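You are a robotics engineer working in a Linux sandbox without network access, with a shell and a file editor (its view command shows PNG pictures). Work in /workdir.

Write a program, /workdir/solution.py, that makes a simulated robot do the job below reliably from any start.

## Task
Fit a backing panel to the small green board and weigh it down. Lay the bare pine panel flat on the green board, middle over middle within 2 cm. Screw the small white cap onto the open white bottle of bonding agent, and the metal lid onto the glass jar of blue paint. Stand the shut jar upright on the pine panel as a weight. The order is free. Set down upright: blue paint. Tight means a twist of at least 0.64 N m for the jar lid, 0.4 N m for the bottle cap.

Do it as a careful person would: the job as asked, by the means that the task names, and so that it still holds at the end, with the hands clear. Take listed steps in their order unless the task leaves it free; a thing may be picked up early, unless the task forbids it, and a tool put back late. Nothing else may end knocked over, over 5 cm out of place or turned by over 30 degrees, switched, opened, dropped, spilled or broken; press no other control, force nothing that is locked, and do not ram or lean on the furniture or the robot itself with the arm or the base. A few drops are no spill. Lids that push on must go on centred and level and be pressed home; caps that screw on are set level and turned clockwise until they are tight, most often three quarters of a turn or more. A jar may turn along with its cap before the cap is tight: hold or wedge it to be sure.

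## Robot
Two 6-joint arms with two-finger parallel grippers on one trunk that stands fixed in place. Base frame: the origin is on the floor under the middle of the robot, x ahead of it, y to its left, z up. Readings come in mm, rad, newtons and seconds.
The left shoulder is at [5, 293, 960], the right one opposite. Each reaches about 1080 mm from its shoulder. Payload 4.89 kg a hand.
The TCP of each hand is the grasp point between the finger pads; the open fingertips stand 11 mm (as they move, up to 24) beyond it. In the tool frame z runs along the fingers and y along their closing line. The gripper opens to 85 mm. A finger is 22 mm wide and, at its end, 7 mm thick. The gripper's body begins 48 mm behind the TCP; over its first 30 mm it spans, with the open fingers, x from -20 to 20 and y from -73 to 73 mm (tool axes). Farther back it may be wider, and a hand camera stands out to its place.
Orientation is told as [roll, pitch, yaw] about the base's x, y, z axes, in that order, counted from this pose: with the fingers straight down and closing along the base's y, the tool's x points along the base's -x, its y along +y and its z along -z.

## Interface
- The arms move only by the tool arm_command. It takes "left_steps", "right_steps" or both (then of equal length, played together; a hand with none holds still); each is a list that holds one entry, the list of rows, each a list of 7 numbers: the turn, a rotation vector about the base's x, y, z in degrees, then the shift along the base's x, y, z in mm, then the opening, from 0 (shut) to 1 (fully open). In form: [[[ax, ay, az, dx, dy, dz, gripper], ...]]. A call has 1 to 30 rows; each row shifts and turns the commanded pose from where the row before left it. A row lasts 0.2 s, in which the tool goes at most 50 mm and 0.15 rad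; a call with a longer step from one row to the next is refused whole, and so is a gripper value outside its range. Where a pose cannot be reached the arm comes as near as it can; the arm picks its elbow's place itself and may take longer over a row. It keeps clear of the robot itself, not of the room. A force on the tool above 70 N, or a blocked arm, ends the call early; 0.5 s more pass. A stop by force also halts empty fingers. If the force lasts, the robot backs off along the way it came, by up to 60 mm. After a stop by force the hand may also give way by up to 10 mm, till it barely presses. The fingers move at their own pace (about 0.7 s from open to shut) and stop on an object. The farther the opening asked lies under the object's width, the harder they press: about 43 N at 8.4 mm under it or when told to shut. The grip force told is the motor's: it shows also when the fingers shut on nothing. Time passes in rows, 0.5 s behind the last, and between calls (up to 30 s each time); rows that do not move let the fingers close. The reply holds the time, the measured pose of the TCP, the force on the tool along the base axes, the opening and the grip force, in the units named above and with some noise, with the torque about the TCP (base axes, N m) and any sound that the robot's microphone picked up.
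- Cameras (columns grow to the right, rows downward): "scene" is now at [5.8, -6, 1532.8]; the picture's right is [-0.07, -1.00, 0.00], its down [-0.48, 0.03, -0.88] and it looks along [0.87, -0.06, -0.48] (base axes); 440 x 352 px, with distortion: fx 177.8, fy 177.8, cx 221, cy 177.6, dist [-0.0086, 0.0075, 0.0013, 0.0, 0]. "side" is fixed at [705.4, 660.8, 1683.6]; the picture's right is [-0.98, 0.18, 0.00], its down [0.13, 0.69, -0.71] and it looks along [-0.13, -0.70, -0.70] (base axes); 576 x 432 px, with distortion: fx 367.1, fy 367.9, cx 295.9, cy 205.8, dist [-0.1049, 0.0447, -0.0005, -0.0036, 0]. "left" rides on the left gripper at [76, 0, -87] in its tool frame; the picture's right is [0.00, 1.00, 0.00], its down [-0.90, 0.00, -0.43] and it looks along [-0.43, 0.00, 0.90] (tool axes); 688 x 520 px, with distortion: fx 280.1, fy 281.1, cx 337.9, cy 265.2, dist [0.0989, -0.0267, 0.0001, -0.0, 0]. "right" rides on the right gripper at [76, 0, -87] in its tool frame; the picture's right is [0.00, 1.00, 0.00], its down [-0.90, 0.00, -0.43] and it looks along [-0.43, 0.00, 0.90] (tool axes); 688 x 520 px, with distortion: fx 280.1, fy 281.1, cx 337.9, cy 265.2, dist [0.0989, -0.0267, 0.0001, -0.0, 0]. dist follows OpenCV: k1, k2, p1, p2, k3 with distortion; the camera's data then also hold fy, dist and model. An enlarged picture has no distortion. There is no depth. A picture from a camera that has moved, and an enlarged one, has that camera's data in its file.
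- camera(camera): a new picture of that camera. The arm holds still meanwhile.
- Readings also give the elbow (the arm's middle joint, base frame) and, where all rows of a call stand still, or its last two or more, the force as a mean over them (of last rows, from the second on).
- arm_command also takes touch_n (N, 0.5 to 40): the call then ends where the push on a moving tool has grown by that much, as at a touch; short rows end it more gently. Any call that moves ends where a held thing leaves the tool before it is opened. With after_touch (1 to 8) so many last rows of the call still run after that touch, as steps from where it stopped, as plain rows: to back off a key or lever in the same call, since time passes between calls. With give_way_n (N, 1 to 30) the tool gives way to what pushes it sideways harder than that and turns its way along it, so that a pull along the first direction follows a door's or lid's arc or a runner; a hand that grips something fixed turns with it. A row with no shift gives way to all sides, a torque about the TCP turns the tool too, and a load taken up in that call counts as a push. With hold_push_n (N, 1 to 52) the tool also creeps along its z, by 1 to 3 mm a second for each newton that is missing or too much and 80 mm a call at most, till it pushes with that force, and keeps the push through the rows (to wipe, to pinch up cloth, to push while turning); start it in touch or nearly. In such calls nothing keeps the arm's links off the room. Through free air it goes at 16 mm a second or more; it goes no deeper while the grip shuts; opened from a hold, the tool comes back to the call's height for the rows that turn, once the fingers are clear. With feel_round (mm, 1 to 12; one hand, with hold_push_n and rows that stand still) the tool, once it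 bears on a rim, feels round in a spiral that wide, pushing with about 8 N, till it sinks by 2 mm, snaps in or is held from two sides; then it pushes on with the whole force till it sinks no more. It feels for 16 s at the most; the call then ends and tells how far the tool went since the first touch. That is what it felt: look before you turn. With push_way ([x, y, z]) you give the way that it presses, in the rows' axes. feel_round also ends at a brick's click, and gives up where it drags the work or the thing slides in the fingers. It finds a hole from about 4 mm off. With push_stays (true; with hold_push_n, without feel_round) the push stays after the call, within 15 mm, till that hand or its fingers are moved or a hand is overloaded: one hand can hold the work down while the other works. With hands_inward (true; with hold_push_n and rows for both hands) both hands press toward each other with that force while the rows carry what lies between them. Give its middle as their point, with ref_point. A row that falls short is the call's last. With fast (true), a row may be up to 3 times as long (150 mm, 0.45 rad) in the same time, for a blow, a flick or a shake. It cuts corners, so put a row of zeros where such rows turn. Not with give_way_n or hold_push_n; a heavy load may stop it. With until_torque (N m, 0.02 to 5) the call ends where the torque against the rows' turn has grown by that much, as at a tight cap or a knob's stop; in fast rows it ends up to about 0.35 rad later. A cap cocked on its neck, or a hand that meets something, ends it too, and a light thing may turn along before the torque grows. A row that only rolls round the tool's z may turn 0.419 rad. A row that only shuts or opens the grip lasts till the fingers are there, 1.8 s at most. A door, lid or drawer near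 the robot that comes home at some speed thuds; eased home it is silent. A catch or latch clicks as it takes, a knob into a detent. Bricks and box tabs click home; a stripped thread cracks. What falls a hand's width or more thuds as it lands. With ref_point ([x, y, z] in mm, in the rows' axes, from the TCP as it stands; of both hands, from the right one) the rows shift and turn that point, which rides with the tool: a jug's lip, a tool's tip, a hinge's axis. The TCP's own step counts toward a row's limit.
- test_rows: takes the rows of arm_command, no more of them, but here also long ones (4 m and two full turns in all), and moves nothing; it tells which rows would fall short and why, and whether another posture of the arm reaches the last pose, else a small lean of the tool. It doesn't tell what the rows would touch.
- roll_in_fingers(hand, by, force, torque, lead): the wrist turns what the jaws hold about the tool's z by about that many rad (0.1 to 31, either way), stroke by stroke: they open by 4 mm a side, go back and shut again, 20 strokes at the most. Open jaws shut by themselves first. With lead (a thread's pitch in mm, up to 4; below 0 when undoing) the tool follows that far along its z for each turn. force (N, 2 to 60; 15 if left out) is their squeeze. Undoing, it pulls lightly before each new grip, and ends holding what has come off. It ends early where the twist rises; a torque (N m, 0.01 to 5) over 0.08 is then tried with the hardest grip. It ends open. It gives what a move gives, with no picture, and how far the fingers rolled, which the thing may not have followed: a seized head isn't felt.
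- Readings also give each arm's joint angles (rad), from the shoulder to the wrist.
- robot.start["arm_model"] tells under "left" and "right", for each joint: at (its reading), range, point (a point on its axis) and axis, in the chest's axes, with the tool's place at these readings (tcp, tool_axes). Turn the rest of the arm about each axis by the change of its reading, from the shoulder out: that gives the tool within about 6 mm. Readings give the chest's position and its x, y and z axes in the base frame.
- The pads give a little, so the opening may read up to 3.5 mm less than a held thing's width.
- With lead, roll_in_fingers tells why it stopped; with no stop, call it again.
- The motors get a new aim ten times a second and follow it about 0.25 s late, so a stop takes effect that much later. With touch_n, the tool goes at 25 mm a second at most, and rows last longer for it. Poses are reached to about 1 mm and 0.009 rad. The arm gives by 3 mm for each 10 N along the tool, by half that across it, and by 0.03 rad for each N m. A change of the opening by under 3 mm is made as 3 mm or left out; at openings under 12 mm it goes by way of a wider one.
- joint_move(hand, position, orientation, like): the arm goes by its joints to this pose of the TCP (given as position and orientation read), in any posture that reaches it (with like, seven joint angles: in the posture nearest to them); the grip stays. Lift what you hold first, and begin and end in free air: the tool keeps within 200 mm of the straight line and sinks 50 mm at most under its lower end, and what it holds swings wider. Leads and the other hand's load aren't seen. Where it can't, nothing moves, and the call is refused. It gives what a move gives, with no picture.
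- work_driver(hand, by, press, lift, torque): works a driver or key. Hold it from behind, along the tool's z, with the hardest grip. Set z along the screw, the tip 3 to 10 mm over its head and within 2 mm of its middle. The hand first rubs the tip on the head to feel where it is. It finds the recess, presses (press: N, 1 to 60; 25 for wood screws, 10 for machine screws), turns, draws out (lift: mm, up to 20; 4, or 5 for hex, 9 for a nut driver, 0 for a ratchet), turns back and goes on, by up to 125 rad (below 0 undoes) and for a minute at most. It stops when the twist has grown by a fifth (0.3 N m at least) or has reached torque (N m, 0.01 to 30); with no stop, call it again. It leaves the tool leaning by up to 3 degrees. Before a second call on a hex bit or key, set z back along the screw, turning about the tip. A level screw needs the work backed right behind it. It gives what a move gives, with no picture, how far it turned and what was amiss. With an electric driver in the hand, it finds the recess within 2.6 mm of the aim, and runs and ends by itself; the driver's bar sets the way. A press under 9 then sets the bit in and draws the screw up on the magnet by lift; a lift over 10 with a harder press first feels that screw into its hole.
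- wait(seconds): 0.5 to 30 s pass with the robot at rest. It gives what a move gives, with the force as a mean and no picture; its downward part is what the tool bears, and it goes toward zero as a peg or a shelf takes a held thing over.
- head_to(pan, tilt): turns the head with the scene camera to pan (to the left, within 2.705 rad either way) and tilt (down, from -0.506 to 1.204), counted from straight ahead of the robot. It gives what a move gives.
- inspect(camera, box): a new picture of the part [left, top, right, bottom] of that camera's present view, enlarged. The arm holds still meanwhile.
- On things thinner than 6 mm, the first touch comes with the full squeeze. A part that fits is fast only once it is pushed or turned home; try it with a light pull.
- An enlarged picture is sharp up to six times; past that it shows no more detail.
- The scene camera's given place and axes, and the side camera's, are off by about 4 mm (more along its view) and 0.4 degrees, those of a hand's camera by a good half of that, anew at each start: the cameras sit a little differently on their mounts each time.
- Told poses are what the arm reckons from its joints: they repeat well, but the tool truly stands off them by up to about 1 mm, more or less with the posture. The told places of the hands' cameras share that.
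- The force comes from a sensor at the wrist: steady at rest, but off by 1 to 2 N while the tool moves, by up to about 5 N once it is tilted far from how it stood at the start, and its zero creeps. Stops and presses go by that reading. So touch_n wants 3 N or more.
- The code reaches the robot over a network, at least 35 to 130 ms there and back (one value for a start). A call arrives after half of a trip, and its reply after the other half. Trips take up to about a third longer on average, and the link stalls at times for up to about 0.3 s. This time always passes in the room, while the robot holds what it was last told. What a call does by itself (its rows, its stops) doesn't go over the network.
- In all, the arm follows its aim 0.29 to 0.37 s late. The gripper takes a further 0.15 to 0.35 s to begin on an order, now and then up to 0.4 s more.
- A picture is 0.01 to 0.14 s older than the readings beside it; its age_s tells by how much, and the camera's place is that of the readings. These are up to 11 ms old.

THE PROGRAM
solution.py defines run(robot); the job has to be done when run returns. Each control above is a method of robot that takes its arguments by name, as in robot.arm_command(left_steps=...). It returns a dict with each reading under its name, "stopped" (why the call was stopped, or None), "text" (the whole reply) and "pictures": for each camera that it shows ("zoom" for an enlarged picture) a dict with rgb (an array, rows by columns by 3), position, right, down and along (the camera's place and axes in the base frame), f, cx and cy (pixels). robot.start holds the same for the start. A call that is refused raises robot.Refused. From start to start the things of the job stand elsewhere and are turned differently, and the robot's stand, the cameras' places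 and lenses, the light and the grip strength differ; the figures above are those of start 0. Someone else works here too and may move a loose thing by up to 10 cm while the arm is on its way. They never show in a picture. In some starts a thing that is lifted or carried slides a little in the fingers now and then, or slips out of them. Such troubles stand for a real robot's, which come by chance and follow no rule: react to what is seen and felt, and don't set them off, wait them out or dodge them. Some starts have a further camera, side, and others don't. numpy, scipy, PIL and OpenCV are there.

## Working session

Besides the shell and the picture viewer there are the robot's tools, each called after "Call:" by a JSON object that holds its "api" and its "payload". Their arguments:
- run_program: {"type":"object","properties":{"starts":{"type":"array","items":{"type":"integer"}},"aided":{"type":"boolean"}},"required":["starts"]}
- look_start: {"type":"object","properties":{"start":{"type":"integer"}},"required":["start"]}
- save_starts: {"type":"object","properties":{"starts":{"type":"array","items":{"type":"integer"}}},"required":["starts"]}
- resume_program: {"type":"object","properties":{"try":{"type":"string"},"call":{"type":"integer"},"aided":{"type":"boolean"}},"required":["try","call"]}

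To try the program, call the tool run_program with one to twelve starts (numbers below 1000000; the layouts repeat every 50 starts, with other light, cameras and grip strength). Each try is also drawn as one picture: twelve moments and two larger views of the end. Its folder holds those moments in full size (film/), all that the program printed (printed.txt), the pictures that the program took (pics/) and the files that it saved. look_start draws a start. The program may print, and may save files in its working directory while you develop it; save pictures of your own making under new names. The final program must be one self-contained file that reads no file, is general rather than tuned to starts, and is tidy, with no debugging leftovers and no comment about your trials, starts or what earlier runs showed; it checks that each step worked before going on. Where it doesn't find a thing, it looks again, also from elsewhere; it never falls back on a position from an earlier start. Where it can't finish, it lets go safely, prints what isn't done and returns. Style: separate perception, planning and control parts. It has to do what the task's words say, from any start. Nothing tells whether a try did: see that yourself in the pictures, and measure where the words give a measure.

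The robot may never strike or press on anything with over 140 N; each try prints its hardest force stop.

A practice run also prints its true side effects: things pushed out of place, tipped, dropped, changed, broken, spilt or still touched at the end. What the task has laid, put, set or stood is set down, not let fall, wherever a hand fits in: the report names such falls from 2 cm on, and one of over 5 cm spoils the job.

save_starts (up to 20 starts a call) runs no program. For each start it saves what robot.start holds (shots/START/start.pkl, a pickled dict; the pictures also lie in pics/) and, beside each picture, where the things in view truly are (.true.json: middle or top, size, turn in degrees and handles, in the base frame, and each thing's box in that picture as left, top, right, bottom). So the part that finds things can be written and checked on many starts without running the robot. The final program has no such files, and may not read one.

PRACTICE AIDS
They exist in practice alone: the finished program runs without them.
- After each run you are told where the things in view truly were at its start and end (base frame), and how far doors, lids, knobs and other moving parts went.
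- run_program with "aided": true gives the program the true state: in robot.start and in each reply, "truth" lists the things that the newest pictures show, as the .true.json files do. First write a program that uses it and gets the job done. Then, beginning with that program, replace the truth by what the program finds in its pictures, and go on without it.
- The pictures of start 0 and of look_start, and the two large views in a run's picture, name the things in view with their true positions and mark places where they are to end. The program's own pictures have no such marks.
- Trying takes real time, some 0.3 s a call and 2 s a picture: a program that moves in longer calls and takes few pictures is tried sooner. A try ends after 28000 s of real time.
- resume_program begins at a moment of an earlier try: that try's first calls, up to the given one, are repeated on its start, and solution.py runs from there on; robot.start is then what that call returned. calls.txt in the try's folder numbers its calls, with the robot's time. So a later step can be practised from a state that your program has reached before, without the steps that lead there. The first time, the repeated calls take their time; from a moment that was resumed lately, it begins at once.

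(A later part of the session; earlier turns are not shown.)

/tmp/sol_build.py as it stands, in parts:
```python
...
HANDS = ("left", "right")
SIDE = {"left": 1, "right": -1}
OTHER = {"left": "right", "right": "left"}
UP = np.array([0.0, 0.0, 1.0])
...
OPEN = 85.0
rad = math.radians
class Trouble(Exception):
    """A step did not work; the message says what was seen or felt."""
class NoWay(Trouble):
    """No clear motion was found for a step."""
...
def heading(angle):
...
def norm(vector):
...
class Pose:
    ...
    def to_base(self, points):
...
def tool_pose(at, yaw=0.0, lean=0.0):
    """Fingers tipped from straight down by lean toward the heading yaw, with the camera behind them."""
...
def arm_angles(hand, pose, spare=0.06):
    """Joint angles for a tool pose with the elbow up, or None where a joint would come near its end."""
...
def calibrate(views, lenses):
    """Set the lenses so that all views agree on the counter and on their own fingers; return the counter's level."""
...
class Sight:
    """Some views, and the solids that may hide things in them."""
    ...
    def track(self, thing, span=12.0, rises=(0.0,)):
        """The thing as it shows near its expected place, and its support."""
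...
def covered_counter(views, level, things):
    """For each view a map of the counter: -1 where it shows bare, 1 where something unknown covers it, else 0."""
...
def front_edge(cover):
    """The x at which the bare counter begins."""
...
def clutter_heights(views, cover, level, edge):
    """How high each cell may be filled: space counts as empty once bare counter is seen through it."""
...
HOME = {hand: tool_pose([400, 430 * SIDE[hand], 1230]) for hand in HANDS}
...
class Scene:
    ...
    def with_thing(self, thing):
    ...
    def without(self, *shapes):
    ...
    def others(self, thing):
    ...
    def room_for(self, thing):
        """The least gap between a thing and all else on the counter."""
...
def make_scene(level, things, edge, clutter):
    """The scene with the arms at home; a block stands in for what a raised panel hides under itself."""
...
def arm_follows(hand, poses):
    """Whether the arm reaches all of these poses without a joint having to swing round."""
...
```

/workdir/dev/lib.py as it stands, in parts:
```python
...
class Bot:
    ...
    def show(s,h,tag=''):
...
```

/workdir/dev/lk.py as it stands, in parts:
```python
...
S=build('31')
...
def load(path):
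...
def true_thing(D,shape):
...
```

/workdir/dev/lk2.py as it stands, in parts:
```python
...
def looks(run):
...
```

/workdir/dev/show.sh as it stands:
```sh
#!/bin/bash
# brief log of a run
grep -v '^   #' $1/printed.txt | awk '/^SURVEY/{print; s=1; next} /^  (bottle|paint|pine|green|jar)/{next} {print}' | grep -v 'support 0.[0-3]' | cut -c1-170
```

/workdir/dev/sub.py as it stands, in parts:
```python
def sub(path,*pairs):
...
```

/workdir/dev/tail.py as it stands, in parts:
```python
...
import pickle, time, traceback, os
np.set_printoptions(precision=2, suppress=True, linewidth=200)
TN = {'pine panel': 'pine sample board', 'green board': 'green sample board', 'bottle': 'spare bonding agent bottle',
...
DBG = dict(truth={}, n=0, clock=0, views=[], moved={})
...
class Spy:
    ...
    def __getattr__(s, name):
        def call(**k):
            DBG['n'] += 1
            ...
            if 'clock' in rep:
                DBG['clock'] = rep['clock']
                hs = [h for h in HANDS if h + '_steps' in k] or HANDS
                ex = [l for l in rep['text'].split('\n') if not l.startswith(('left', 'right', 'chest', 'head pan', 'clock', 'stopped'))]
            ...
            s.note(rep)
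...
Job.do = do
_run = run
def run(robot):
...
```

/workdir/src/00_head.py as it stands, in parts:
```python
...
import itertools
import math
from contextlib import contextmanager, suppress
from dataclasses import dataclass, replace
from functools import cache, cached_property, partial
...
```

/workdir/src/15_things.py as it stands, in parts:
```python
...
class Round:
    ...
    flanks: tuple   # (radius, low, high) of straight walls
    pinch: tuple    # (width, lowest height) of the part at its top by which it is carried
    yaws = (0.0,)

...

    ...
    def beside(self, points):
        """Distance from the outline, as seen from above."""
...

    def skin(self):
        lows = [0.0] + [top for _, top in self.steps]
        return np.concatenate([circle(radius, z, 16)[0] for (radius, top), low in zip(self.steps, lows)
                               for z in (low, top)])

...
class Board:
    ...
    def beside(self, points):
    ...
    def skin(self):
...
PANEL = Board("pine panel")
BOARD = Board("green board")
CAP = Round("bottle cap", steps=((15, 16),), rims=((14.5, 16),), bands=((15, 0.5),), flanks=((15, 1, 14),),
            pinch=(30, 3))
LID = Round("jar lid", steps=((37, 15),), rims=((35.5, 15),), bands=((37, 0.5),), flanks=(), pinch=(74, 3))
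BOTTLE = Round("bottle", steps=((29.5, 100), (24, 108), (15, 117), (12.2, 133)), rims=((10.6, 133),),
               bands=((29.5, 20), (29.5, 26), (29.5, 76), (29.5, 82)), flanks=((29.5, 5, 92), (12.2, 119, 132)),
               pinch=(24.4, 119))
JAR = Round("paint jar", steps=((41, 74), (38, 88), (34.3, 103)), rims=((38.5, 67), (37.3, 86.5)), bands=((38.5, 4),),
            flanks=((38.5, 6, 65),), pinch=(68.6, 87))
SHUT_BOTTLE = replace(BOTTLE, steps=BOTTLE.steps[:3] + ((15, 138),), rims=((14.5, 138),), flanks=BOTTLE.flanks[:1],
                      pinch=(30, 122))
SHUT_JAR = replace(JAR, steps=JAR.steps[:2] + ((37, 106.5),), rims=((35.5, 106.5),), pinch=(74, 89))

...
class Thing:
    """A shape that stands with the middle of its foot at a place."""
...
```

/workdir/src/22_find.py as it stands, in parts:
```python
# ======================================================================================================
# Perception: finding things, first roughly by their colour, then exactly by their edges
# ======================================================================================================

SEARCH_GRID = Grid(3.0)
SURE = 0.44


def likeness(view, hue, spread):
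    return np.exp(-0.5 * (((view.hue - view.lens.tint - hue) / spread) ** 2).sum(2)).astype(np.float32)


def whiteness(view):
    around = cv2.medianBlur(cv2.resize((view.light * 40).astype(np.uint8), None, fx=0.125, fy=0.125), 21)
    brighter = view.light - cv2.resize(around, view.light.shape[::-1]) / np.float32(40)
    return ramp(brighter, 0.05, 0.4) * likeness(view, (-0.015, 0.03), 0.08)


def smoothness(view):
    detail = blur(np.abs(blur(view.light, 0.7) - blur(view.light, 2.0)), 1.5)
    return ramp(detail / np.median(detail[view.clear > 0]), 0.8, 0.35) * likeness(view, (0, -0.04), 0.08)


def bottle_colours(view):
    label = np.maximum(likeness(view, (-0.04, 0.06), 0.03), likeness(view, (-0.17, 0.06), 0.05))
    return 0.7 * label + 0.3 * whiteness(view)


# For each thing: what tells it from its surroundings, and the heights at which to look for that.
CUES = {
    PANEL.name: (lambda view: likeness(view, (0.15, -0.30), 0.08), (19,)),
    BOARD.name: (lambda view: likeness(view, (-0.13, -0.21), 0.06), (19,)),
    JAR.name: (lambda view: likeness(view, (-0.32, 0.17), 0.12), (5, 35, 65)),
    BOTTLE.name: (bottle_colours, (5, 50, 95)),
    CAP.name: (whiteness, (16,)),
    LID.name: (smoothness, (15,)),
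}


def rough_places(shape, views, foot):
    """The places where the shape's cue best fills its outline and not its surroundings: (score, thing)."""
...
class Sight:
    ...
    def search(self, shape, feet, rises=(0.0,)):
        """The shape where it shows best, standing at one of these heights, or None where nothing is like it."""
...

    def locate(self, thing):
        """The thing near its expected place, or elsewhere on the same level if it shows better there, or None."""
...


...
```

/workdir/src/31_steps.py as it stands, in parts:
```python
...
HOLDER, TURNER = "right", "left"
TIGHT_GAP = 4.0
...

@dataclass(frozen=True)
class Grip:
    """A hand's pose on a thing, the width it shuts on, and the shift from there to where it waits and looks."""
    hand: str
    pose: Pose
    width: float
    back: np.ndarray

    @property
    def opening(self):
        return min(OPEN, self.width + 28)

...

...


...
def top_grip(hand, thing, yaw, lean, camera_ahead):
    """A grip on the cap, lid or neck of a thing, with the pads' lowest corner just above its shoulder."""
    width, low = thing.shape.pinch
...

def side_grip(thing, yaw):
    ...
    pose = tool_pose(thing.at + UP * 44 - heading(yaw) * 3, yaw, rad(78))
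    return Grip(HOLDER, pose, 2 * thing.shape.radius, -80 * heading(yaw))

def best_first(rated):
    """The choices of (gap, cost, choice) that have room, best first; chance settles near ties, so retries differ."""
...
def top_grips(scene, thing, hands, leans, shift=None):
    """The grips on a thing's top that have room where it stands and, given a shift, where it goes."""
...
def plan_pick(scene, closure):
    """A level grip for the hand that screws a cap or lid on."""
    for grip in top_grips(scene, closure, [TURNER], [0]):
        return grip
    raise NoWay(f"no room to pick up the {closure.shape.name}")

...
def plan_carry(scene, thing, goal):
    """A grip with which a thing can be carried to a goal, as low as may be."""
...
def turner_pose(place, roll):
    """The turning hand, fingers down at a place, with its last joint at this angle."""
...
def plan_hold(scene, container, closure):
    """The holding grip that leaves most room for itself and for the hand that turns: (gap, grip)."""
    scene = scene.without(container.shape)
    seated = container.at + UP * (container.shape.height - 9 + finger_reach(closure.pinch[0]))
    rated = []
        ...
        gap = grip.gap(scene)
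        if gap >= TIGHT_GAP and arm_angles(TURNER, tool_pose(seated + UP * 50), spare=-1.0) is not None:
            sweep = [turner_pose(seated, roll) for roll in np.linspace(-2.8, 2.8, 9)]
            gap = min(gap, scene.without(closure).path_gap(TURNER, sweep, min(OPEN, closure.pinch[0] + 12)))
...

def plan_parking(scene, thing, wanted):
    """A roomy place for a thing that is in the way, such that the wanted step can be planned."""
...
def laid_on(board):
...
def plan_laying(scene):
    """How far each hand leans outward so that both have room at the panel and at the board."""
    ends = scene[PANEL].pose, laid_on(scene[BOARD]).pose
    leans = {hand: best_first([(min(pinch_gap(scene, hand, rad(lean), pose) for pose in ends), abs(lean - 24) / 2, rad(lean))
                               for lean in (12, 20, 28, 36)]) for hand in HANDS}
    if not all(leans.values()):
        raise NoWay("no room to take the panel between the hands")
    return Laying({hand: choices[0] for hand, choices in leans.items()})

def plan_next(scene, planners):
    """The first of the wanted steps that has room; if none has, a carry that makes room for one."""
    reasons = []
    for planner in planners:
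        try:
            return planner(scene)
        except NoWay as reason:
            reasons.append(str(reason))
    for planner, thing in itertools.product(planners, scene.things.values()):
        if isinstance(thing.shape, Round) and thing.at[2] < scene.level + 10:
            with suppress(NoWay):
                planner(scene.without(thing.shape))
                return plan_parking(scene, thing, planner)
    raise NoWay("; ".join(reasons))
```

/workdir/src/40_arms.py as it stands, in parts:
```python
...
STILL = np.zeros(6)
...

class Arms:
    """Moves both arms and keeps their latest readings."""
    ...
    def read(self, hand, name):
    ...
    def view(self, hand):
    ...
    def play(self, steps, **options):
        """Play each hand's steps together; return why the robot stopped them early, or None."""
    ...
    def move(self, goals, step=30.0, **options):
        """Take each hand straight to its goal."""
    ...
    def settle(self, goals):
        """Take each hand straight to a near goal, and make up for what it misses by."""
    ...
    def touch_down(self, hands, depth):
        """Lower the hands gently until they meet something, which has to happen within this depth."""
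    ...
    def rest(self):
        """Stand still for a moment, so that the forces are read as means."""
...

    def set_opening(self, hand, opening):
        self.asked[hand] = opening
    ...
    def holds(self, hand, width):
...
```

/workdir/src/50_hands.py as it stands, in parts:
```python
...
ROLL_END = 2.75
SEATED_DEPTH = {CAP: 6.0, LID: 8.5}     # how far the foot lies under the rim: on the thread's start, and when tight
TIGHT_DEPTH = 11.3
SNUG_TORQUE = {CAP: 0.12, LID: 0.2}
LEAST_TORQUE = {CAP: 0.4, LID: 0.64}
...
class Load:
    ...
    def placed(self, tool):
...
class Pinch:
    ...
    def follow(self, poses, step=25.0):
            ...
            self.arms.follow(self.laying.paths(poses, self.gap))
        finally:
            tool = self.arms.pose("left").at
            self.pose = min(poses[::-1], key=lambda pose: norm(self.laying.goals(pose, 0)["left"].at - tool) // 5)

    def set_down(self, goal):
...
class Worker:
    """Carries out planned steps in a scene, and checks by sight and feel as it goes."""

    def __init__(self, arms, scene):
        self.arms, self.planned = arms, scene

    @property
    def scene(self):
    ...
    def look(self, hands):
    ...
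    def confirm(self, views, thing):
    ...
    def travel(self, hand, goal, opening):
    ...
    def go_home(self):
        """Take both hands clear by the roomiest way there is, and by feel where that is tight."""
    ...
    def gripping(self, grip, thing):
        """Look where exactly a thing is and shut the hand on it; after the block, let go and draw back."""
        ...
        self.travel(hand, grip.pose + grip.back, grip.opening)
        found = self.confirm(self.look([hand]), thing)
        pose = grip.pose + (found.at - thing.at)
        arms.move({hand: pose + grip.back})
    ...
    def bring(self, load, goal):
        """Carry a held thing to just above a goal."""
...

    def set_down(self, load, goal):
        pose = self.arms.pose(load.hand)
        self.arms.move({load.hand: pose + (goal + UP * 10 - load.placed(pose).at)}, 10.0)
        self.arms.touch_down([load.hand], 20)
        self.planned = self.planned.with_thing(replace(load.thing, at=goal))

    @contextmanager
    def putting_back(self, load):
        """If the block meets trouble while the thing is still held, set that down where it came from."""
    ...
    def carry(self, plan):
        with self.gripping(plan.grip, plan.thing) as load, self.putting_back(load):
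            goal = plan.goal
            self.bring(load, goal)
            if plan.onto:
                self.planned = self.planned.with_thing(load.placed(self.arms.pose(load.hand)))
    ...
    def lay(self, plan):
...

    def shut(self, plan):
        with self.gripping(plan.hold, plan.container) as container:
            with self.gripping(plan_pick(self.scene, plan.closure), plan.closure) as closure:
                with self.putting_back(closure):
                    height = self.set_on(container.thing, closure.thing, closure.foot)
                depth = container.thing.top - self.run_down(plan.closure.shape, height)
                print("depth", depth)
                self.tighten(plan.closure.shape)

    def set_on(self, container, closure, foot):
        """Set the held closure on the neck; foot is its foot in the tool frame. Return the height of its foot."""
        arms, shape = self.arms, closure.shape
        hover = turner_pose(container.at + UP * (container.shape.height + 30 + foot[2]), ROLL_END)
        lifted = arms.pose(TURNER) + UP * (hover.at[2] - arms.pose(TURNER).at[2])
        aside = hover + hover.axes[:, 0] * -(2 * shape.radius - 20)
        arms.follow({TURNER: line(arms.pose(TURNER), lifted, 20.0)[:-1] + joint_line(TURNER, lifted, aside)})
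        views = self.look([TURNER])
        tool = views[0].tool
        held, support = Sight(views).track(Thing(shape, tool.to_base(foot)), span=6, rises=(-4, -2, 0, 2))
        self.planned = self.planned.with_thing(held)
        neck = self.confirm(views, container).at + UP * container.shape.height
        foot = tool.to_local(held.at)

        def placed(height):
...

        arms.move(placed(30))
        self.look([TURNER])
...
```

```bash
cd /workdir && awk '/STEP shut paint/{p=1} /SURVEY #82/{p=0} p' runs/010_start61/printed.txt | grep '^   #' | cut -c1-210 | head -48; cat dev/lk.py | head -30; cat dev/util.py | head -40
```

```text
   #33 t70 r26 [530.8, 74.8, 955.1] F[-0.4, 4.6, 1.7] M-0.69 op85.3 g0.0 q0.16   
   #35 t71 r2 [520.3, 72.8, 955.3] F[0.0, 4.6, 1.6] M-0.69 op85.3 g0.0 q0.16   
   #36 t76 r17 [598.9, 87.0, 955.3] F[-0.7, 4.6, 1.4] M-0.72 op85.3 g0.1 q0.13 {'touch_n': 8}  
   #37 t78 r1 [598.9, 87.0, 955.3] F[0.4, 4.1, 1.7] M-0.73 op78.9 g38.8 q0.13   
   #38 t81 l15 [629.6, 199.5, 998.3] F[0.0, 0.0, -0.5] M-0.01 op85.3 g0.1 q-1.68   
   #40 t83 l2 [629.7, 200.8, 998.5] F[-0.1, -0.6, -0.4] M0.01 op85.3 g0.0 q-1.68   
   #41 t87 l15 [629.9, 200.5, 928.6] F[0.6, -0.3, -0.5] M0.0 op85.3 g0.2 q-1.69 {'touch_n': 8}  
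   #42 t88 l2 [630.1, 200.3, 928.6] F[0.1, -0.1, -0.3] M0.01 op85.3 g0.1 q-1.69   
   #43 t90 l1 [630.0, 200.3, 928.8] F[0.1, -0.1, 0.1] M0.0 op73.1 g38.8 q-1.69   
   #44 t97 l30 [584.2, 146.5, 1062.7] F[0.3, 1.2, -0.7] M0.01 op73.1 g38.4 q1.29   
   #45 t100 l12 [561.0, 124.0, 1063.1] F[0.8, -0.4, -0.7] M-0.01 op73.1 g38.1 q2.72   
   #47 t102 l4 [612.5, 88.6, 1062.5] F[0.1, 0.3, -0.8] M-0.01 op73.1 g38.3 q2.74   
   #49 t103 l4 [613.1, 89.6, 1036.9] F[0.0, -0.1, -0.5] M0.01 op73.1 g38.2 q2.74   
   #50 t106 l16 [612.8, 89.7, 1023.5] F[-1.0, -0.1, -1.0] M0.0 op73.1 g38.7 q2.74 {'touch_n': 4} stopped in row 13 (left hand): the force on the tool changed by as much as was asked; the commanded pose now lies
   #51 t108 l1 [612.8, 89.5, 1023.7] F[0.5, 0.2, -0.7] M0.03 op73.1 g18.4 q2.73   
   #52 t115 l29 [612.9, 89.9, 1020.6] F[-1.0, 1.8, -0.2] M-0.8 op72.8 g18.1 q-1.64 {'hold_push_n': 6, 'until_torque': 0.2} stopped in row 26 (left hand): the torque grew by the amount asked; the commanded pose 
   #53 t116 l1 [613.0, 89.8, 1020.6] F[0.5, 0.4, -0.6] M0.0 op85.3 g0.0 q-1.60   
   #54 t117 l3 [613.0, 89.8, 1020.7] F[0.3, -0.4, -0.3] M-0.01 op85.3 g0.1 q-1.50   
   #55 t119 l1 [613.2, 89.7, 1021.1] F[0.2, 0.0, -0.2] M-0.02 op74.1 g39.0 q-1.50   
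   #56 t121 l4 [613.1, 89.7, 1021.1] F[-0.3, -0.4, 0.2] M0.32 op74.1 g39.1 q-1.52   
   #57 t122 l4 [613.1, 89.6, 1021.1] F[0.1, -0.5, -0.4] M0.74 op74.1 g38.6 q-1.53   
   #58 t124 l4 [613.1, 89.5, 1021.1] F[0.4, -0.7, -0.4] M0.78 op74.1 g38.6 q-1.54   
   #59 t126 l4 [613.1, 89.5, 1021.1] F[0.1, -0.7, -0.3] M0.76 op74.1 g38.8 q-1.55   
   #60 t127 l4 [613.1, 89.4, 1021.1] F[0.7, -0.5, -0.3] M0.74 op74.1 g39.0 q-1.55   
   #61 t129 l4 [612.7, 89.8, 1021.3] F[-0.1, -2.5, -0.2] M0.78 op74.1 g38.8 q-1.56   
   #62 t130 l4 [612.7, 89.8, 1021.3] F[0.2, -2.7, -0.1] M0.77 op74.1 g38.6 q-1.56   
   #63 t132 l4 [612.7, 89.6, 1021.2] F[0.7, -1.0, -0.1] M0.83 op74.1 g39.0 q-1.57   
   #64 t133 l4 [612.7, 89.5, 1021.2] F[-0.3, -1.2, 0.4] M0.79 op74.1 g38.8 q-1.58   
   #65 t135 l4 [612.7, 89.5, 1021.2] F[0.2, -1.4, 0.2] M0.74 op74.1 g38.4 q-1.58   
   #66 t136 l4 [612.7, 89.5, 1021.2] F[-0.2, -1.2, 0.0] M0.86 op74.1 g38.8 q-1.59   
   #67 t138 l2 [612.8, 89.8, 1021.2] F[0.4, -1.7, 0.0] M0.48 op74.1 g38.4 q-1.58   
   #68 t139 l1 [612.8, 89.8, 1021.2] F[0.3, -0.1, -0.3] M0.01 op84.7 g0.0 q-1.59   
   #69 t141 l8 [612.6, 89.5, 1090.7] F[-0.2, -0.4, -0.7] M-0.01 op84.7 g0.1 q-1.59   
   #70 t143 r1 [599.1, 86.5, 955.2] F[-0.4, 4.7, 1.9] M-0.72 op85.3 g0.1 q0.13   
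   #71 t146 r10 [520.1, 73.5, 955.4] F[0.2, 4.8, 1.6] M-0.72 op85.3 g0.1 q0.16   
   #72 t150 l16 [400.7, 429.8, 1229.9] F[0.6, -0.3, -0.9] M0.01 op84.7 g0.2 q-0.43   
   #73 t156 r26 [399.5, -430.4, 1230.0] F[0.2, 0.3, 0.3] M-0.01 op85.3 g0.0 q-0.44   
   #74 t158 l6 [600.0, 340.1, 1229.9] F[-0.8, 0.0, -0.5] M0.0 op84.7 g0.1 q-0.11 r6 [600.3, -339.5, 1230.0] F[-0.4, 1.1, 1.0] M-0.08 op85.3 g0.0 q-0.11   
   #77 t160 l6 [620.3, 135.1, 1229.9] F[0.2, 0.1, -0.5] M0.0 op84.7 g0.0 q0.28 r6 [619.7, -134.6, 1229.8] F[-0.1, 0.5, 0.4] M-0.04 op85.3 g0.0 q0.28   
   #80 t163 l13 [719.5, 230.0, 1149.5] F[0.1, 0.6, -1.2] M-0.01 op84.7 g0.0 q-1.31 r13 [720.9, -231.0, 1149.9] F[-0.3, 0.2, 0.0] M0.0 op85.3 g0.0 q-1.31   
from pl import *
S=build('31')
from dataclasses import replace
TN = {'pine panel': PINE, 'green board': GREEN, 'bottle': BOT,'paint jar': JAR, 'jar lid': LID, 'bottle cap': CAP}
def load(path):
    D=pickle.load(open(path,'rb')); views=[]
    for L,(e,t) in zip(D['log'],D['lens']):
        lens=S.Lens(); lens.error,lens.tint=e,t
        views.append(S.View(L['pic'],L['op'],lens))
    return views,D
def true_thing(D,shape):
    T=D['truth'][TN[shape.name]]
    return S.Thing(shape,np.array([*T['centre'][:2],T['foot_top_z'][0]]),np.radians(T['yaw'])*isinstance(shape,S.Board))
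def draw(view,things,solids=(),z=1,cols=((255,0,0),(0,255,0),(0,255,255),(255,255,0))):
    im=cv2.resize((255*(view.rgb/255)**.8).astype(np.uint8),None,fx=z,fy=z,interpolation=cv2.INTER_CUBIC)
    for t,c in zip(things,cols):
        for v,p,tg in S.Sight([view],[s for s in solids if s.shape.name!=t.shape.name]).edges(t):
            for u in v.project(p): cv2.circle(im,tuple(np.rint((u+.5)*z-.5).astype(int)),1,c,-1)
    return im
def crop(view,im,P,half,z):
    u=(view.project(np.array(P,float))*z).astype(int); h=int(half*z)
    im=np.pad(im,((h,h),(h,h),(0,0))); u=np.clip(u,0,None)
    return im[u[1]:u[1]+2*h,u[0]:u[0]+2*h]
import json, sys
sys.path.insert(0,'/workdir/dev')
from lib import *
def load(path):
    c=json.load(open(path.replace('.png','.json')))
    for k in('position','right','down','along','dist'):
        if k in c: c[k]=np.array(c[k],float)
    c['rgb']=cv2.imread(path)[:,:,::-1].copy()
    return c
def save(path,rgb): cv2.imwrite(path,np.ascontiguousarray(rgb[:,:,::-1]))
def ortho(c,O,U,V,ur,vr,s,grid=10,gamma=1):
    """resample picture on plane O+u*U+v*V, s px/mm, v up"""
    u=np.arange(ur[0],ur[1],1/s); v=np.arange(vr[1],vr[0],-1/s)
    P=np.array(O,float)+u[None,:,None]*np.array(U)+v[:,None,None]*np.array(V)
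    m=project(c,P.reshape(-1,3)).reshape(len(v),len(u),2).astype(np.float32)
    im=cv2.remap(c['rgb'],m[...,0],m[...,1],cv2.INTER_CUBIC)
    im=(255*(im/255.)**gamma).astype(np.uint8)
    if grid:
        o=im.copy()
        for g in range(int(math.ceil(ur[0]/grid))*grid,int(ur[1]),grid):
            x=int(round((g-ur[0])*s)); cv2.line(o,(x,0),(x,len(v)),(255,255,0),1); cv2.putText(im,str(g),(x+1,10),0,.35,(255,255,0))
        for g in range(int(math.ceil(vr[0]/grid))*grid,int(vr[1]),grid):
            y=int(round((vr[1]-g)*s)); cv2.line(o,(0,y),(len(u),y),(255,255,0),1); cv2.putText(im,str(g),(0,y-2),0,.35,(255,255,0))
        im=cv2.addWeighted(im,.75,o,.25,0)
    return im
def hcat(ims):
    h=max(i.shape[0] for i in ims); return np.hstack([np.pad(i,((0,h-i.shape[0]),(0,4),(0,0))) for i in ims])
def vcat(ims):
    w=max(i.shape[1] for i in ims); return np.vstack([np.pad(i,((0,4),(0,w-i.shape[1]),(0,0))) for i in ims])
```

```bash
cd /workdir && cp -r src src_bak1 && cat > /tmp/r.py <<'EOF'
import sys; sys.path.insert(0,'/workdir/dev')
from lk import *
import glob
# lid rim radius that removes the height bias
for path,shape in [(p,S.LID) for p in ['runs/010_start61/039_look.pkl']+[sorted(glob.glob('runs/010_start0/*look.pkl'))[k] for k in (5,)]+[sorted(glob.glob('runs/010_start51/*look.pkl'))[k] for k in (5,)]]+[('runs/010_start61/200_look.pkl',S.SHUT_JAR)]:
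    views,D=load(path)
    for r in (35.5,36,36.3,36.6,37):
        sh=replace(shape,rims=((r,shape.rims[0][1]),))
        t=true_thing(D,sh); f,s=S.Sight(views).track(t); f2=S.Sight(views).fit(f,5)
        print(path[5:],r,np.round(f.at-t.at,2),np.round(f2.at-t.at,2),round(s,2))
EOF
python /tmp/r.py
```

```text
010_start61/039_look.pkl 35.5 [-0.24  0.47  1.75] [-0.11  0.74  2.5 ] 0.9
010_start61/039_look.pkl 36 [-0.44 -0.34  0.03] [-0.31 -0.08  0.43] 0.89
010_start61/039_look.pkl 36.3 [-0.43 -0.36 -0.11] [-0.47 -0.6  -0.77] 0.89
010_start61/039_look.pkl 36.6 [-0.62 -0.71 -1.04] [-0.65 -1.11 -2.05] 0.89
010_start61/039_look.pkl 37 [-0.87 -1.72 -3.19] [-0.9  -1.91 -3.92] 0.88
010_start0/076_look.pkl 35.5 [-0.37  0.23  2.62] [-0.02  0.94  3.86] 0.93
010_start0/076_look.pkl 36 [-0.42 -0.37  0.89] [-0.27 -0.07  1.7 ] 0.93
010_start0/076_look.pkl 36.3 [-0.44 -0.68  0.09] [-0.29 -0.5   0.7 ] 0.93
010_start0/076_look.pkl 36.6 [-0.49 -0.9  -0.14] [-0.5  -1.14 -0.7 ] 0.92
010_start0/076_look.pkl 37 [-0.53 -1.49 -1.44] [-0.63 -1.78 -2.27] 0.92
010_start51/076_look.pkl 35.5 [-0.51 -0.48  0.09] [-0.15 -2.03  3.52] 0.68
010_start51/076_look.pkl 36 [ 0.04 -0.52  0.08] [ 0.13 -1.04  1.37] 0.72
010_start51/076_look.pkl 36.3 [ 0.28 -0.4  -0.  ] [ 0.3  -0.35 -0.12] 0.72
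010_start51/076_look.pkl 36.6 [ 0.65 -0.35 -0.05] [ 0.48  0.23 -1.48] 0.71
010_start51/076_look.pkl 37 [ 1.18 -0.39 -0.05] [ 0.72  0.83 -2.89] 0.71
010_start61/200_look.pkl 35.5 [-1.93 -0.83  2.73] [-2.42 -0.87  3.95] 0.71
010_start61/200_look.pkl 36 [-0.74 -0.69  0.28] [-1.25 -0.68  1.56] 0.71
010_start61/200_look.pkl 36.3 [-0.5  -0.44  0.01] [-0.55 -0.38  0.08] 0.71
010_start61/200_look.pkl 36.6 [-0.25 -0.39 -0.17] [ 0.09 -0.24 -1.29] 0.71
010_start61/200_look.pkl 37 [ 0.03 -0.8  -0.07] [ 0.77 -0.02 -2.82] 0.69
```

```bash
cd /workdir && cat > /tmp/ed.py <<'EOF'
import sys; sys.path.insert(0,'/workdir/dev')
from sub import sub
sub('00_head.py',("import math\n","import math\nfrom collections import Counter\n"))
sub('15_things.py',
 ("rims=((35.5, 15),)","rims=((36.3, 15),)"),("rims=((35.5, 106.5),)","rims=((36.3, 106.5),)"),
 ("pinch=(30, 122))","pinch=(59, 78))"),
 ("    pinch: tuple    # (width, lowest height) of the part at its top by which it is carried","    pinch: tuple    # (width, lowest height) of the part by which it is carried"),
 ("\n\n@dataclass(frozen=True)\nclass Thing:","SHUT = {BOTTLE.name: SHUT_BOTTLE, JAR.name: SHUT_JAR}\nCLOSURE = {BOTTLE.name: CAP, JAR.name: LID}\n\n\n@dataclass(frozen=True)\nclass Thing:"),
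 ("    def skin(self):\n        return self.pose.to_base(self.shape.skin())\n",
  "    def bears(self, other):\n        return bool(self.beside(other.at) < 0 and other.at[2] > self.top - 15)\n\n    def skin(self):\n        return self.pose.to_base(self.shape.skin())\n"),
)
sub('22_find.py',
 (("    def locate(self, thing):",None),'''    def best(self, things, least=SURE):
        """The candidate that shows best, or None where none shows well enough."""
        best = max(filter(None, things), key=self.support, default=None)
        return best if best and self.support(best) > least else None

    def locate(self, thing):
        """The thing near its expected place, or elsewhere on the same level if it shows better there, or None."""
        best = self.best([self.track(thing)[0], self.search(thing.shape, [thing.at[2]])])
        return best and replace(best, at=np.append(best.at[:2], thing.at[2]))


def find_thing(views, level, shape, expected, others):
    """A thing on the counter, on one of the others, or where it is expected; None where it does not show."""
    sight = Sight(views, others.values())
    feet = {PANEL: (0, BOARD.height, 75), SHUT_JAR: (0, BOARD.height + PANEL.height)}.get(shape, (0,))
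    rises = (-6, -3, 0, 3, 6) if shape is PANEL else (0,)
    found = [sight.search(shape, level + np.array(feet), rises)]
    if expected:
        found.append(sight.track(replace(expected, shape=shape), rises=rises)[0])
    thing, panel = sight.best(found), others.get(PANEL.name)
    if thing is None and shape is BOARD and panel and abs(panel.at[2] - level - BOARD.height) < 5:
        found.append(sight.track(Thing(BOARD, np.append(panel.at[:2], level), panel.yaw), span=20)[0])
        thing = sight.best([each for each in found if each and each.bears(panel)], least=SURE / 2)
    if thing is None and shape in CLOSURE.values():
        tops = [Thing(shape, other.at + UP * (other.shape.height - 9 * isinstance(other.shape, Round)))
                for other in others.values() if isinstance(other.shape, Board) or CLOSURE.get(other.shape.name) is shape]
        thing = Sight(views).best([Sight(views).track(top, span=20, rises=(-3, 0, 4, 9))[0] for top in tops]
                                  + [sight.search(shape, [top.at[2]]) for top in tops])
    return thing


def find_things(views, level, shapes, expected):
    """The things of these shapes that the views show, by name. Tall ones come first, as they hide parts of others."""
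    things = {}
    for shape in shapes:
        thing = find_thing(views, level, shape, expected.get(shape.name), things)
        if thing:
            things[shape.name] = thing
    return things


'''))
sub('31_steps.py',
 ('''    """A hand's pose on a thing, the width it shuts on, and the shift from there to where it waits and looks."""
    hand: str
    pose: Pose
    width: float
    back: np.ndarray
''','''    """A hand's pose on a thing, the width it shuts on, and the shift from there to where it waits and looks.

    Where its own camera is too low to judge the distance, the other hand looks instead, from the lookout."""
    hand: str
    pose: Pose
    width: float
    back: np.ndarray
    lookout: Pose = None
'''),
 ('"""A grip on the cap, lid or neck of a thing, with the pads\' lowest corner just above its shoulder."""','"""A grip on a thing from above, with the pads\' lowest corner at the low end of the part that it is carried by."""'),
 ("    return Grip(HOLDER, pose, 2 * thing.shape.radius, -80 * heading(yaw))","    lookout = turner_pose(thing.at + UP * (thing.shape.height + 85), 0.0)\n    return Grip(HOLDER, pose, 2 * thing.shape.radius, -80 * heading(yaw), lookout)"),
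 ('''    for grip in top_grips(scene, closure, [TURNER], [0]):
        return grip
''','''    bearers = [other.shape for other in scene.others(closure) if other.bears(closure)]
    for grip in top_grips(scene.without(*bearers), closure, [TURNER], [0]):
        return grip
'''),
 ('''    scene = scene.without(container.shape)
    seated''','''    scene = scene.without(container.shape, *(other.shape for other in scene.others(container) if container.bears(other)))
    seated'''),
 ('''        if gap >= TIGHT_GAP and arm_angles(TURNER, tool_pose(seated + UP * 50), spare=-1.0) is not None:
''','''        if gap >= TIGHT_GAP and arm_follows(TURNER, [grip.lookout]):
'''),
 ('''def plan_parking(scene, thing, wanted):''','''def plan_return(scene, shape, place):
    """Carry a thing back to the place it was taken from, or as near to that as there is room."""
    thing = scene[shape]
    shifts = [np.zeros(3)] + [25 * heading(rad(angle)) for angle in range(0, 360, 60)]
    rated = [(min(scene.room_for(replace(thing, at=place + shift)), 30), norm(shift) / 5, place + shift) for shift in shifts]
    for goal in best_first(rated)[:4]:
        with suppress(NoWay):
            return plan_carry(scene, thing, goal)
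    raise NoWay(f"no way to put the {shape.name} back")


def plan_parking(scene, thing, wanted):'''),
 ('''    ends = scene[PANEL].pose, laid_on(scene[BOARD]).pose
''','''    ends = scene[PANEL].pose, laid_on(scene[BOARD]).pose
    if any(scene[shape].bears(other) for shape in (PANEL, BOARD) for other in scene.without(PANEL, BOARD).things.values()
           if isinstance(other.shape, Round)):
        raise NoWay("something stands on the panel or on the board")
'''),
 (("def plan_next(scene, planners):",None),'''def plan_next(scene, planners):
    """The first of the named steps that has room or, if none has, a carry that makes room for one: (name, plan)."""
    reasons = []
    for name, planner in planners.items():
        try:
            return name, planner(scene)
        except NoWay as reason:
            reasons.append(str(reason))
    for (name, planner), thing in itertools.product(planners.items(), scene.things.values()):
        if isinstance(thing.shape, Round) and (thing.at[2] < scene.level + 10 or planner is plan_laying):
            with suppress(NoWay):
                planner(scene.without(thing.shape))
                return name, plan_parking(scene, thing, planner)
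    raise NoWay("; ".join(reasons))


'''))
sub('50_hands.py',
 ('''SEATED_DEPTH = {CAP: 6.0, LID: 8.5}     # how far the foot lies under the rim: on the thread's start, and when tight
TIGHT_DEPTH = 11.3
''','''SEATED_DEPTH = {CAP: 3.0, LID: 5.5}     # how far a closure's foot at least lies under the rim when it sits on the thread
HOME_DEPTH = 9.5                        # and when it is screwed down
'''),
 ('''    """Carries out planned steps in a scene, and checks by sight and feel as it goes."""

    def __init__(self, arms, scene):
        self.arms, self.planned = arms, scene
''','''    """Carries out planned steps, checks by sight and feel as it goes, and keeps track of where things should be."""

    def __init__(self, arms):
        self.arms, self.planned = arms, None
        self.taken_from = {}
'''),
 ('''        found = self.confirm(self.look([hand]), thing)
        pose = grip.pose''','''        if grip.lookout:
            self.travel(OTHER[hand], grip.lookout, OPEN)
        found = self.confirm(self.look([OTHER[hand] if grip.lookout else hand]), thing)
        pose = grip.pose'''),
 ('''        finally:
            arms.set_opening(hand, grip.opening)
''','''        finally:
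            arms.set_opening(hand, min(arms.opening(hand) + 4, grip.opening))
            arms.set_opening(hand, grip.opening)
'''),
 ('''    def set_down(self, load, goal):
        pose = self.arms.pose(load.hand)
        self.arms.move({load.hand: pose + (goal + UP * 10 - load.placed(pose).at)}, 10.0)
        self.arms.touch_down([load.hand], 20)
''','''    def set_down(self, load, goal):
        """Lower a held thing until it touches, and a little more, so that the hand no longer bears its weight."""
        arms, pose = self.arms, self.arms.pose(load.hand)
        arms.move({load.hand: pose + (goal + UP * 10 - load.placed(pose).at)}, 10.0)
        arms.touch_down([load.hand], 20)
        arms.move({load.hand: arms.pose(load.hand) + UP * -1.5})
'''),
 ('''            goal = plan.goal
            self.bring(load, goal)
''','''            self.taken_from.setdefault(load.thing.shape.name, load.thing.at)
            goal = plan.goal
            self.bring(load, goal)
'''),
 (("    def shut(self, plan):","    def set_on("),'''    def shut(self, plan):
        shape = plan.closure.shape
        with self.gripping(plan.hold, plan.container) as container:
            with self.gripping(plan_pick(self.scene, plan.closure), plan.closure) as closure:
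                self.arms.rest()
                idle = self.arms.read(TURNER, "moment")[2]
                if container.thing.bears(closure.thing):
                    self.unscrew(closure)
                with self.putting_back(closure):
                    height = self.set_on(container.thing, closure)
                self.planned = self.planned.without(shape)
                if container.thing.top - self.run_down(shape, height) < HOME_DEPTH:
                    raise Trouble(f"the {shape.name} has jammed before it was down")
                self.tighten(shape, idle)
        self.planned = self.planned.with_thing(replace(container.thing, shape=SHUT[container.thing.shape.name]))

    def unscrew(self, closure):
        """Free a closure that sits badly on its container."""
        self.arms.undo_thread(TURNER)
        self.arms.set_opening(TURNER, 0)
        self.arms.move({TURNER: self.arms.pose(TURNER) + UP * 15}, 2.0, touch_n=10)

'''),
 (("    def set_on(","        hover ="),'''    def set_on(self, container, closure):
        """Set the held closure on the neck, so that it sits on the thread; return the height of its foot."""
        arms, shape, foot = self.arms, closure.thing.shape, closure.foot
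'''),
 ('''        views = self.look([TURNER])
        tool = views[0].tool
        held, support = Sight(views).track(Thing(shape, tool.to_base(foot)), span=6, rises=(-4, -2, 0, 2))
''','''        if not arms.holds(TURNER, closure.width):
            raise Trouble(f"the {shape.name} has slipped out")
        views = self.look([TURNER])
        tool = views[0].tool
        held, support = Sight(views).track(Thing(shape, tool.to_base(foot)), span=6, rises=(-4, -2, 0, 2))
        if support < SURE:
            raise Trouble(f"the {shape.name} has shifted in the fingers")
'''),
 (("        arms.move(placed(30))",None),'''        def depth():
            return neck[2] - arms.pose(TURNER).to_base(foot)[2]

        arms.move(placed(30))
        arms.move(placed(5), 10.0)
        arms.settle(placed(5))
        arms.touch_down([TURNER], 20)
        if depth() < SEATED_DEPTH[shape]:
            arms.play({TURNER: [STILL] * 3}, hold_push_n=8, feel_round=4)
        if depth() < SEATED_DEPTH[shape]:
            raise Trouble(f"the {shape.name} does not go onto the neck")
        return neck[2] - depth()

    def regrip(self, shape, roll, opening):
        """Open, turn the hand back to this angle of its last joint, and shut to this opening."""
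        arms = self.arms
        arms.set_opening(TURNER, min(OPEN, shape.pinch[0] + 12))
        back = math.degrees(roll - arms.read(TURNER, "joint angles")[-1])
        count = math.ceil(abs(back) / 20)
        arms.play({TURNER: [twist(back / count)] * count + [STILL] * 2})
        arms.set_opening(TURNER, opening)

    def run_down(self, shape, height):
        """Turn the closure clockwise, stroke by stroke, until it gets snug; return the height of its foot then."""
        arms, light = self.arms, shape.pinch[0] - 2.5
        arms.set_opening(TURNER, light)
        for _ in range(4):
            above = arms.pose(TURNER).at[2] - height
            count = int(math.degrees(arms.read(TURNER, "joint angles")[-1] + ROLL_END) / 10.5)
            stopped = arms.play({TURNER: [twist(-10.5)] * count}, hold_push_n=6, until_torque=SNUG_TORQUE[shape])
            height = arms.pose(TURNER).at[2] - above
            if stopped:
                return height
            self.regrip(shape, ROLL_END, light)
        raise Trouble(f"the {shape.name} turns and turns without getting tight")

    def tighten(self, shape, idle):
        """Turn on in small steps with the hardest grip until the wrist feels well over the least torque."""
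        arms = self.arms
        wanted, torques = 1.4 * LEAST_TORQUE[shape], [0.0]
        arms.set_opening(TURNER, 0)
        while torques[-1] < wanted and len(torques) < 16:
            roll = arms.read(TURNER, "joint angles")[-1]
            if roll < -ROLL_END - 0.1:
                self.regrip(shape, roll + math.pi, 0)
            arms.play({TURNER: [twist(-np.clip((wanted - torques[-1]) / 0.05, 1.5, 3))] + [STILL] * 3})
            torques.append(arms.read(TURNER, "moment")[2] - idle)
        arms.play({TURNER: [twist(torques[-1] / 0.3), STILL]})
        if max(torques) < 1.1 * LEAST_TORQUE[shape]:
            raise Trouble(f"the {shape.name} did not get tight")


'''))
sub('40_arms.py',
 ('''class Arms:''','''def twist(degrees):
    """A step that turns about the vertical; clockwise is below zero."""
    return np.array([0, 0, degrees, 0, 0, 0])


class Arms:'''),
 ('''    def set_opening(''','''    def undo_thread(self, hand):
        try:
            self.reading = self.robot.roll_in_fingers(hand=hand, by=-12, force=40, lead=-3)
        except self.robot.Refused as refusal:
            raise Trouble(f"unscrewing was refused: {refusal}") from refusal

    def set_opening('''))
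open('/workdir/src/60_job.py','w').write('''# ======================================================================================================
# The job: look, choose the next step, do it, and look again
# ======================================================================================================

# Place, yaw and lean (degrees) from which the left hand looks at the counter; the right hand mirrors them.
STATIONS = (((600, 340, 1230), 0, 18), ((620, 135, 1230), 0, 16), ((720, 230, 1150), -80, 0))
FURTHER_STATIONS = (((690, 150, 1170), -25, 25), ((560, 450, 1180), 10, 20))
ROUNDS, TRIES_PER_STEP = 30, 4


class Job:
    def __init__(self, robot):
        self.arms = Arms(robot)
        self.worker = Worker(self.arms)
        self.level, self.scene = None, None
        self.shut, self.failures = set(), Counter()

    def look_from(self, stations):
        views = []
        for (x, y, z), yaw, lean in stations:
            poses = {hand: tool_pose([x, y * SIDE[hand], z], rad(yaw) * SIDE[hand], rad(lean)) for hand in HANDS}
            self.arms.move(poses, 45.0)
            views += [self.arms.view(hand) for hand in HANDS]
        return views

    def shapes(self):
        containers = [SHUT[shape.name] if shape.name in self.shut else shape for shape in (BOTTLE, JAR)]
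        return [*containers, PANEL, BOARD, *(closure for name, closure in CLOSURE.items() if name not in self.shut)]

    def survey(self):
        """Find all things anew; where one is missing, look from further places too."""
        expected = {}
        if self.scene:
            self.worker.go_home()
            expected = self.worker.planned.things
        self.arms.asked = dict.fromkeys(HANDS, OPEN)
        views = self.look_from(STATIONS)
        if self.level is None:
            self.level = calibrate(views, list(self.arms.lenses.values()))
        things = find_things(views, self.level, self.shapes(), expected)
        if len(things) < len(self.shapes()):
            views += self.look_from(FURTHER_STATIONS)
            things = find_things(views, self.level, self.shapes(), expected)
        self.arms.move(HOME, 45.0)
        cover = covered_counter(views, self.level, things.values())
        edge = front_edge(cover)
        self.scene = make_scene(self.level, things, edge, clutter_heights(views, cover, self.level, edge))
        self.worker.planned = self.scene

    def undone(self):
        """What is still to do, each with its planner, or with None while it has to wait for another step."""
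        things = self.scene.things if self.scene else {}

        def lies_on(upper, lower, within):
            upper, lower = things.get(upper.name), things.get(lower.name)
            return upper and lower and abs(upper.at[2] - lower.top) < 5 and norm((upper.at - lower.at)[:2]) < within

        laid, jar_shut, bottle_shut = lies_on(PANEL, BOARD, 13), JAR.name in self.shut, BOTTLE.name in self.shut
        bottle, place = things.get(BOTTLE.name), self.worker.taken_from.get(BOTTLE.name)
        steps = [("lay the panel on the green board", laid, plan_laying),
                 ("shut the paint jar", jar_shut, partial(plan_shutting, shape=JAR, closure=LID)),
                 ("stand the jar on the panel", lies_on(JAR, PANEL, 18), plan_standing if laid and jar_shut else None),
                 ("shut the bottle", bottle_shut, partial(plan_shutting, shape=BOTTLE, closure=CAP)),
                 ("put the bottle back", place is None or bottle and norm(bottle.at - place) < 35,
                  partial(plan_return, shape=BOTTLE, place=place) if bottle_shut else None)]
        return {name: planner for name, done, planner in steps if not done}

    def open_steps(self):
        """The steps that may be tried now; one that has failed comes after the others."""
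        steps = [(name, planner) for name, planner in self.undone().items()
                 if planner and self.failures[name] < TRIES_PER_STEP]
        return dict(sorted(steps, key=lambda step: self.failures[step[0]] // 2))

    def do(self, plan):
        if isinstance(plan, Carry):
            self.worker.carry(plan)
        elif isinstance(plan, Laying):
            self.worker.lay(plan)
        else:
            self.worker.shut(plan)
            self.shut.add(plan.container.shape.name)

    def advance(self):
        """Look and take one step; return whether there was anything left to try."""
        tried = self.open_steps()
        try:
            self.survey()
            tried = self.open_steps()
            if tried:
                name, plan = plan_next(self.scene, tried)
                tried = [name]
                self.do(plan)
        except Trouble as trouble:
            print("Trouble:", trouble)
            self.failures.update(list(tried))
        return bool(tried)

    def stand_clear(self):
        with suppress(Trouble):
            if self.scene:
                self.worker.go_home()


def run(robot):
    job = Job(robot)
    for _ in range(ROUNDS):
        if not job.advance():
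            break
    job.stand_clear()
    print("Not done: " + "; ".join(job.undone()) if job.undone() else "The job is done.")
''')
# debug tail: log to a file
sub('/workdir/dev/tail.py',
 ("np.set_printoptions(","_print = print\nLOG = open('log.txt', 'w', buffering=1)\ndef print(*a, **k):\n    _print(*a, file=LOG)\n    if str(a[0]).startswith(('Trouble', 'Not done', 'The job', 'END')): _print(*a)\nnp.set_printoptions("),
 ("_run = run","""_rd = Worker.run_down
def run_down(self, shape, height):
    top = self.planned[JAR if shape is LID else BOTTLE].top
    h = _rd(self, shape, height); print(f'  depths {top - height:.1f} -> {top - h:.1f}'); return h
Worker.run_down = run_down
_ti = Worker.tighten
def tighten(self, shape, idle):
    DBG['M'] = []
    try: _ti(self, shape, idle)
    finally: print('  torques', shape.name, np.array(DBG['M']) - idle)
Worker.tighten = tighten
_run = run"""),
 ("                DBG['clock'] = rep['clock']\n","                DBG['clock'] = rep['clock']; DBG.setdefault('M', []).append(rep['left_moment'][2])\n"),
)
EOF
python /tmp/ed.py && sed -i 's#\$1/printed.txt#$1/log.txt#' dev/show.sh && dev/build.sh debug && cat dev/p3.py dev/pl.py
```

```text
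1861 solution.py
from p1 import *
from functools import partial
def tr(sc,h,g,op):
    gap,w=S.plan_transit(sc,h,S.HOME[h],g,op); d=max(a.gap(b)[0] for a,b in zip(w,w[1:])); a=max(a.gap(b)[1] for a,b in zip(w,w[1:])); assert d<49 and a<.149
    return f'gap{gap:.0f} n{len(w)}'
for f in SURV:
    sc=scene_of(f); t=time.time(); o=[]
    for P in (S.plan_laying,partial(S.plan_shutting,shape=S.JAR,closure=S.LID),partial(S.plan_shutting,shape=S.BOTTLE,closure=S.CAP)):
        try:
            p=P(sc)
            if isinstance(p,S.Carry): o.append(f'carry {gs(p.grip)} {p.goal} '+tr(sc,p.grip.hand,p.grip.pose+p.grip.back,p.grip.opening))
            elif isinstance(p,S.Laying):
                r=S.panel_route(sc,p,sc[S.PANEL].pose,S.laid_on(sc[S.BOARD]).pose)
                o.append('lay '+str([tr(sc,h,g,85) for h,g in p.goals(sc[S.PANEL].pose+S.UP*90,8).items()])+str([int(x.at[2]-910) for x in r[::5]]))
            else: o.append('shut '+tr(sc,'right',p.hold.pose+p.hold.back,85))
        except S.NoWay as e: o.append(str(e))
    print(f[-18:-11],round(time.time()-t,1),*o,sep=' | ')
import sys,glob,pickle,time,types
sys.path.insert(0,'/workdir/dev')
def build(upto='99'):
    src=''.join(open(f).read() for f in sorted(glob.glob('/workdir/src/*.py')) if f.split('/')[-1][:2]<=upto)
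    m=types.ModuleType('sol'); sys.modules['sol']=m
    open('/tmp/sol_build.py','w').write(src)
    exec(compile(src,'/tmp/sol_build.py','exec'),m.__dict__); return m
from util import save,hcat,vcat,rpy2R,np,cv2,BOT,CAP,JAR,LID,PINE,GREEN
np.set_printoptions(precision=2,suppress=True,linewidth=180)
def survey(S,path,cal=True):
    D=pickle.load(open(path,'rb')); lenses={h:S.Lens() for h in S.HANDS}
    views=[S.View(L['pic'],L['op'],lenses[L['hand']]) for L in D['log']]
    level=S.calibrate(views,list(lenses.values())) if cal else 910
    return views,lenses,level,D['truth']
SURV=sorted(glob.glob('/workdir/runs/007_*/survey.pkl'))
```

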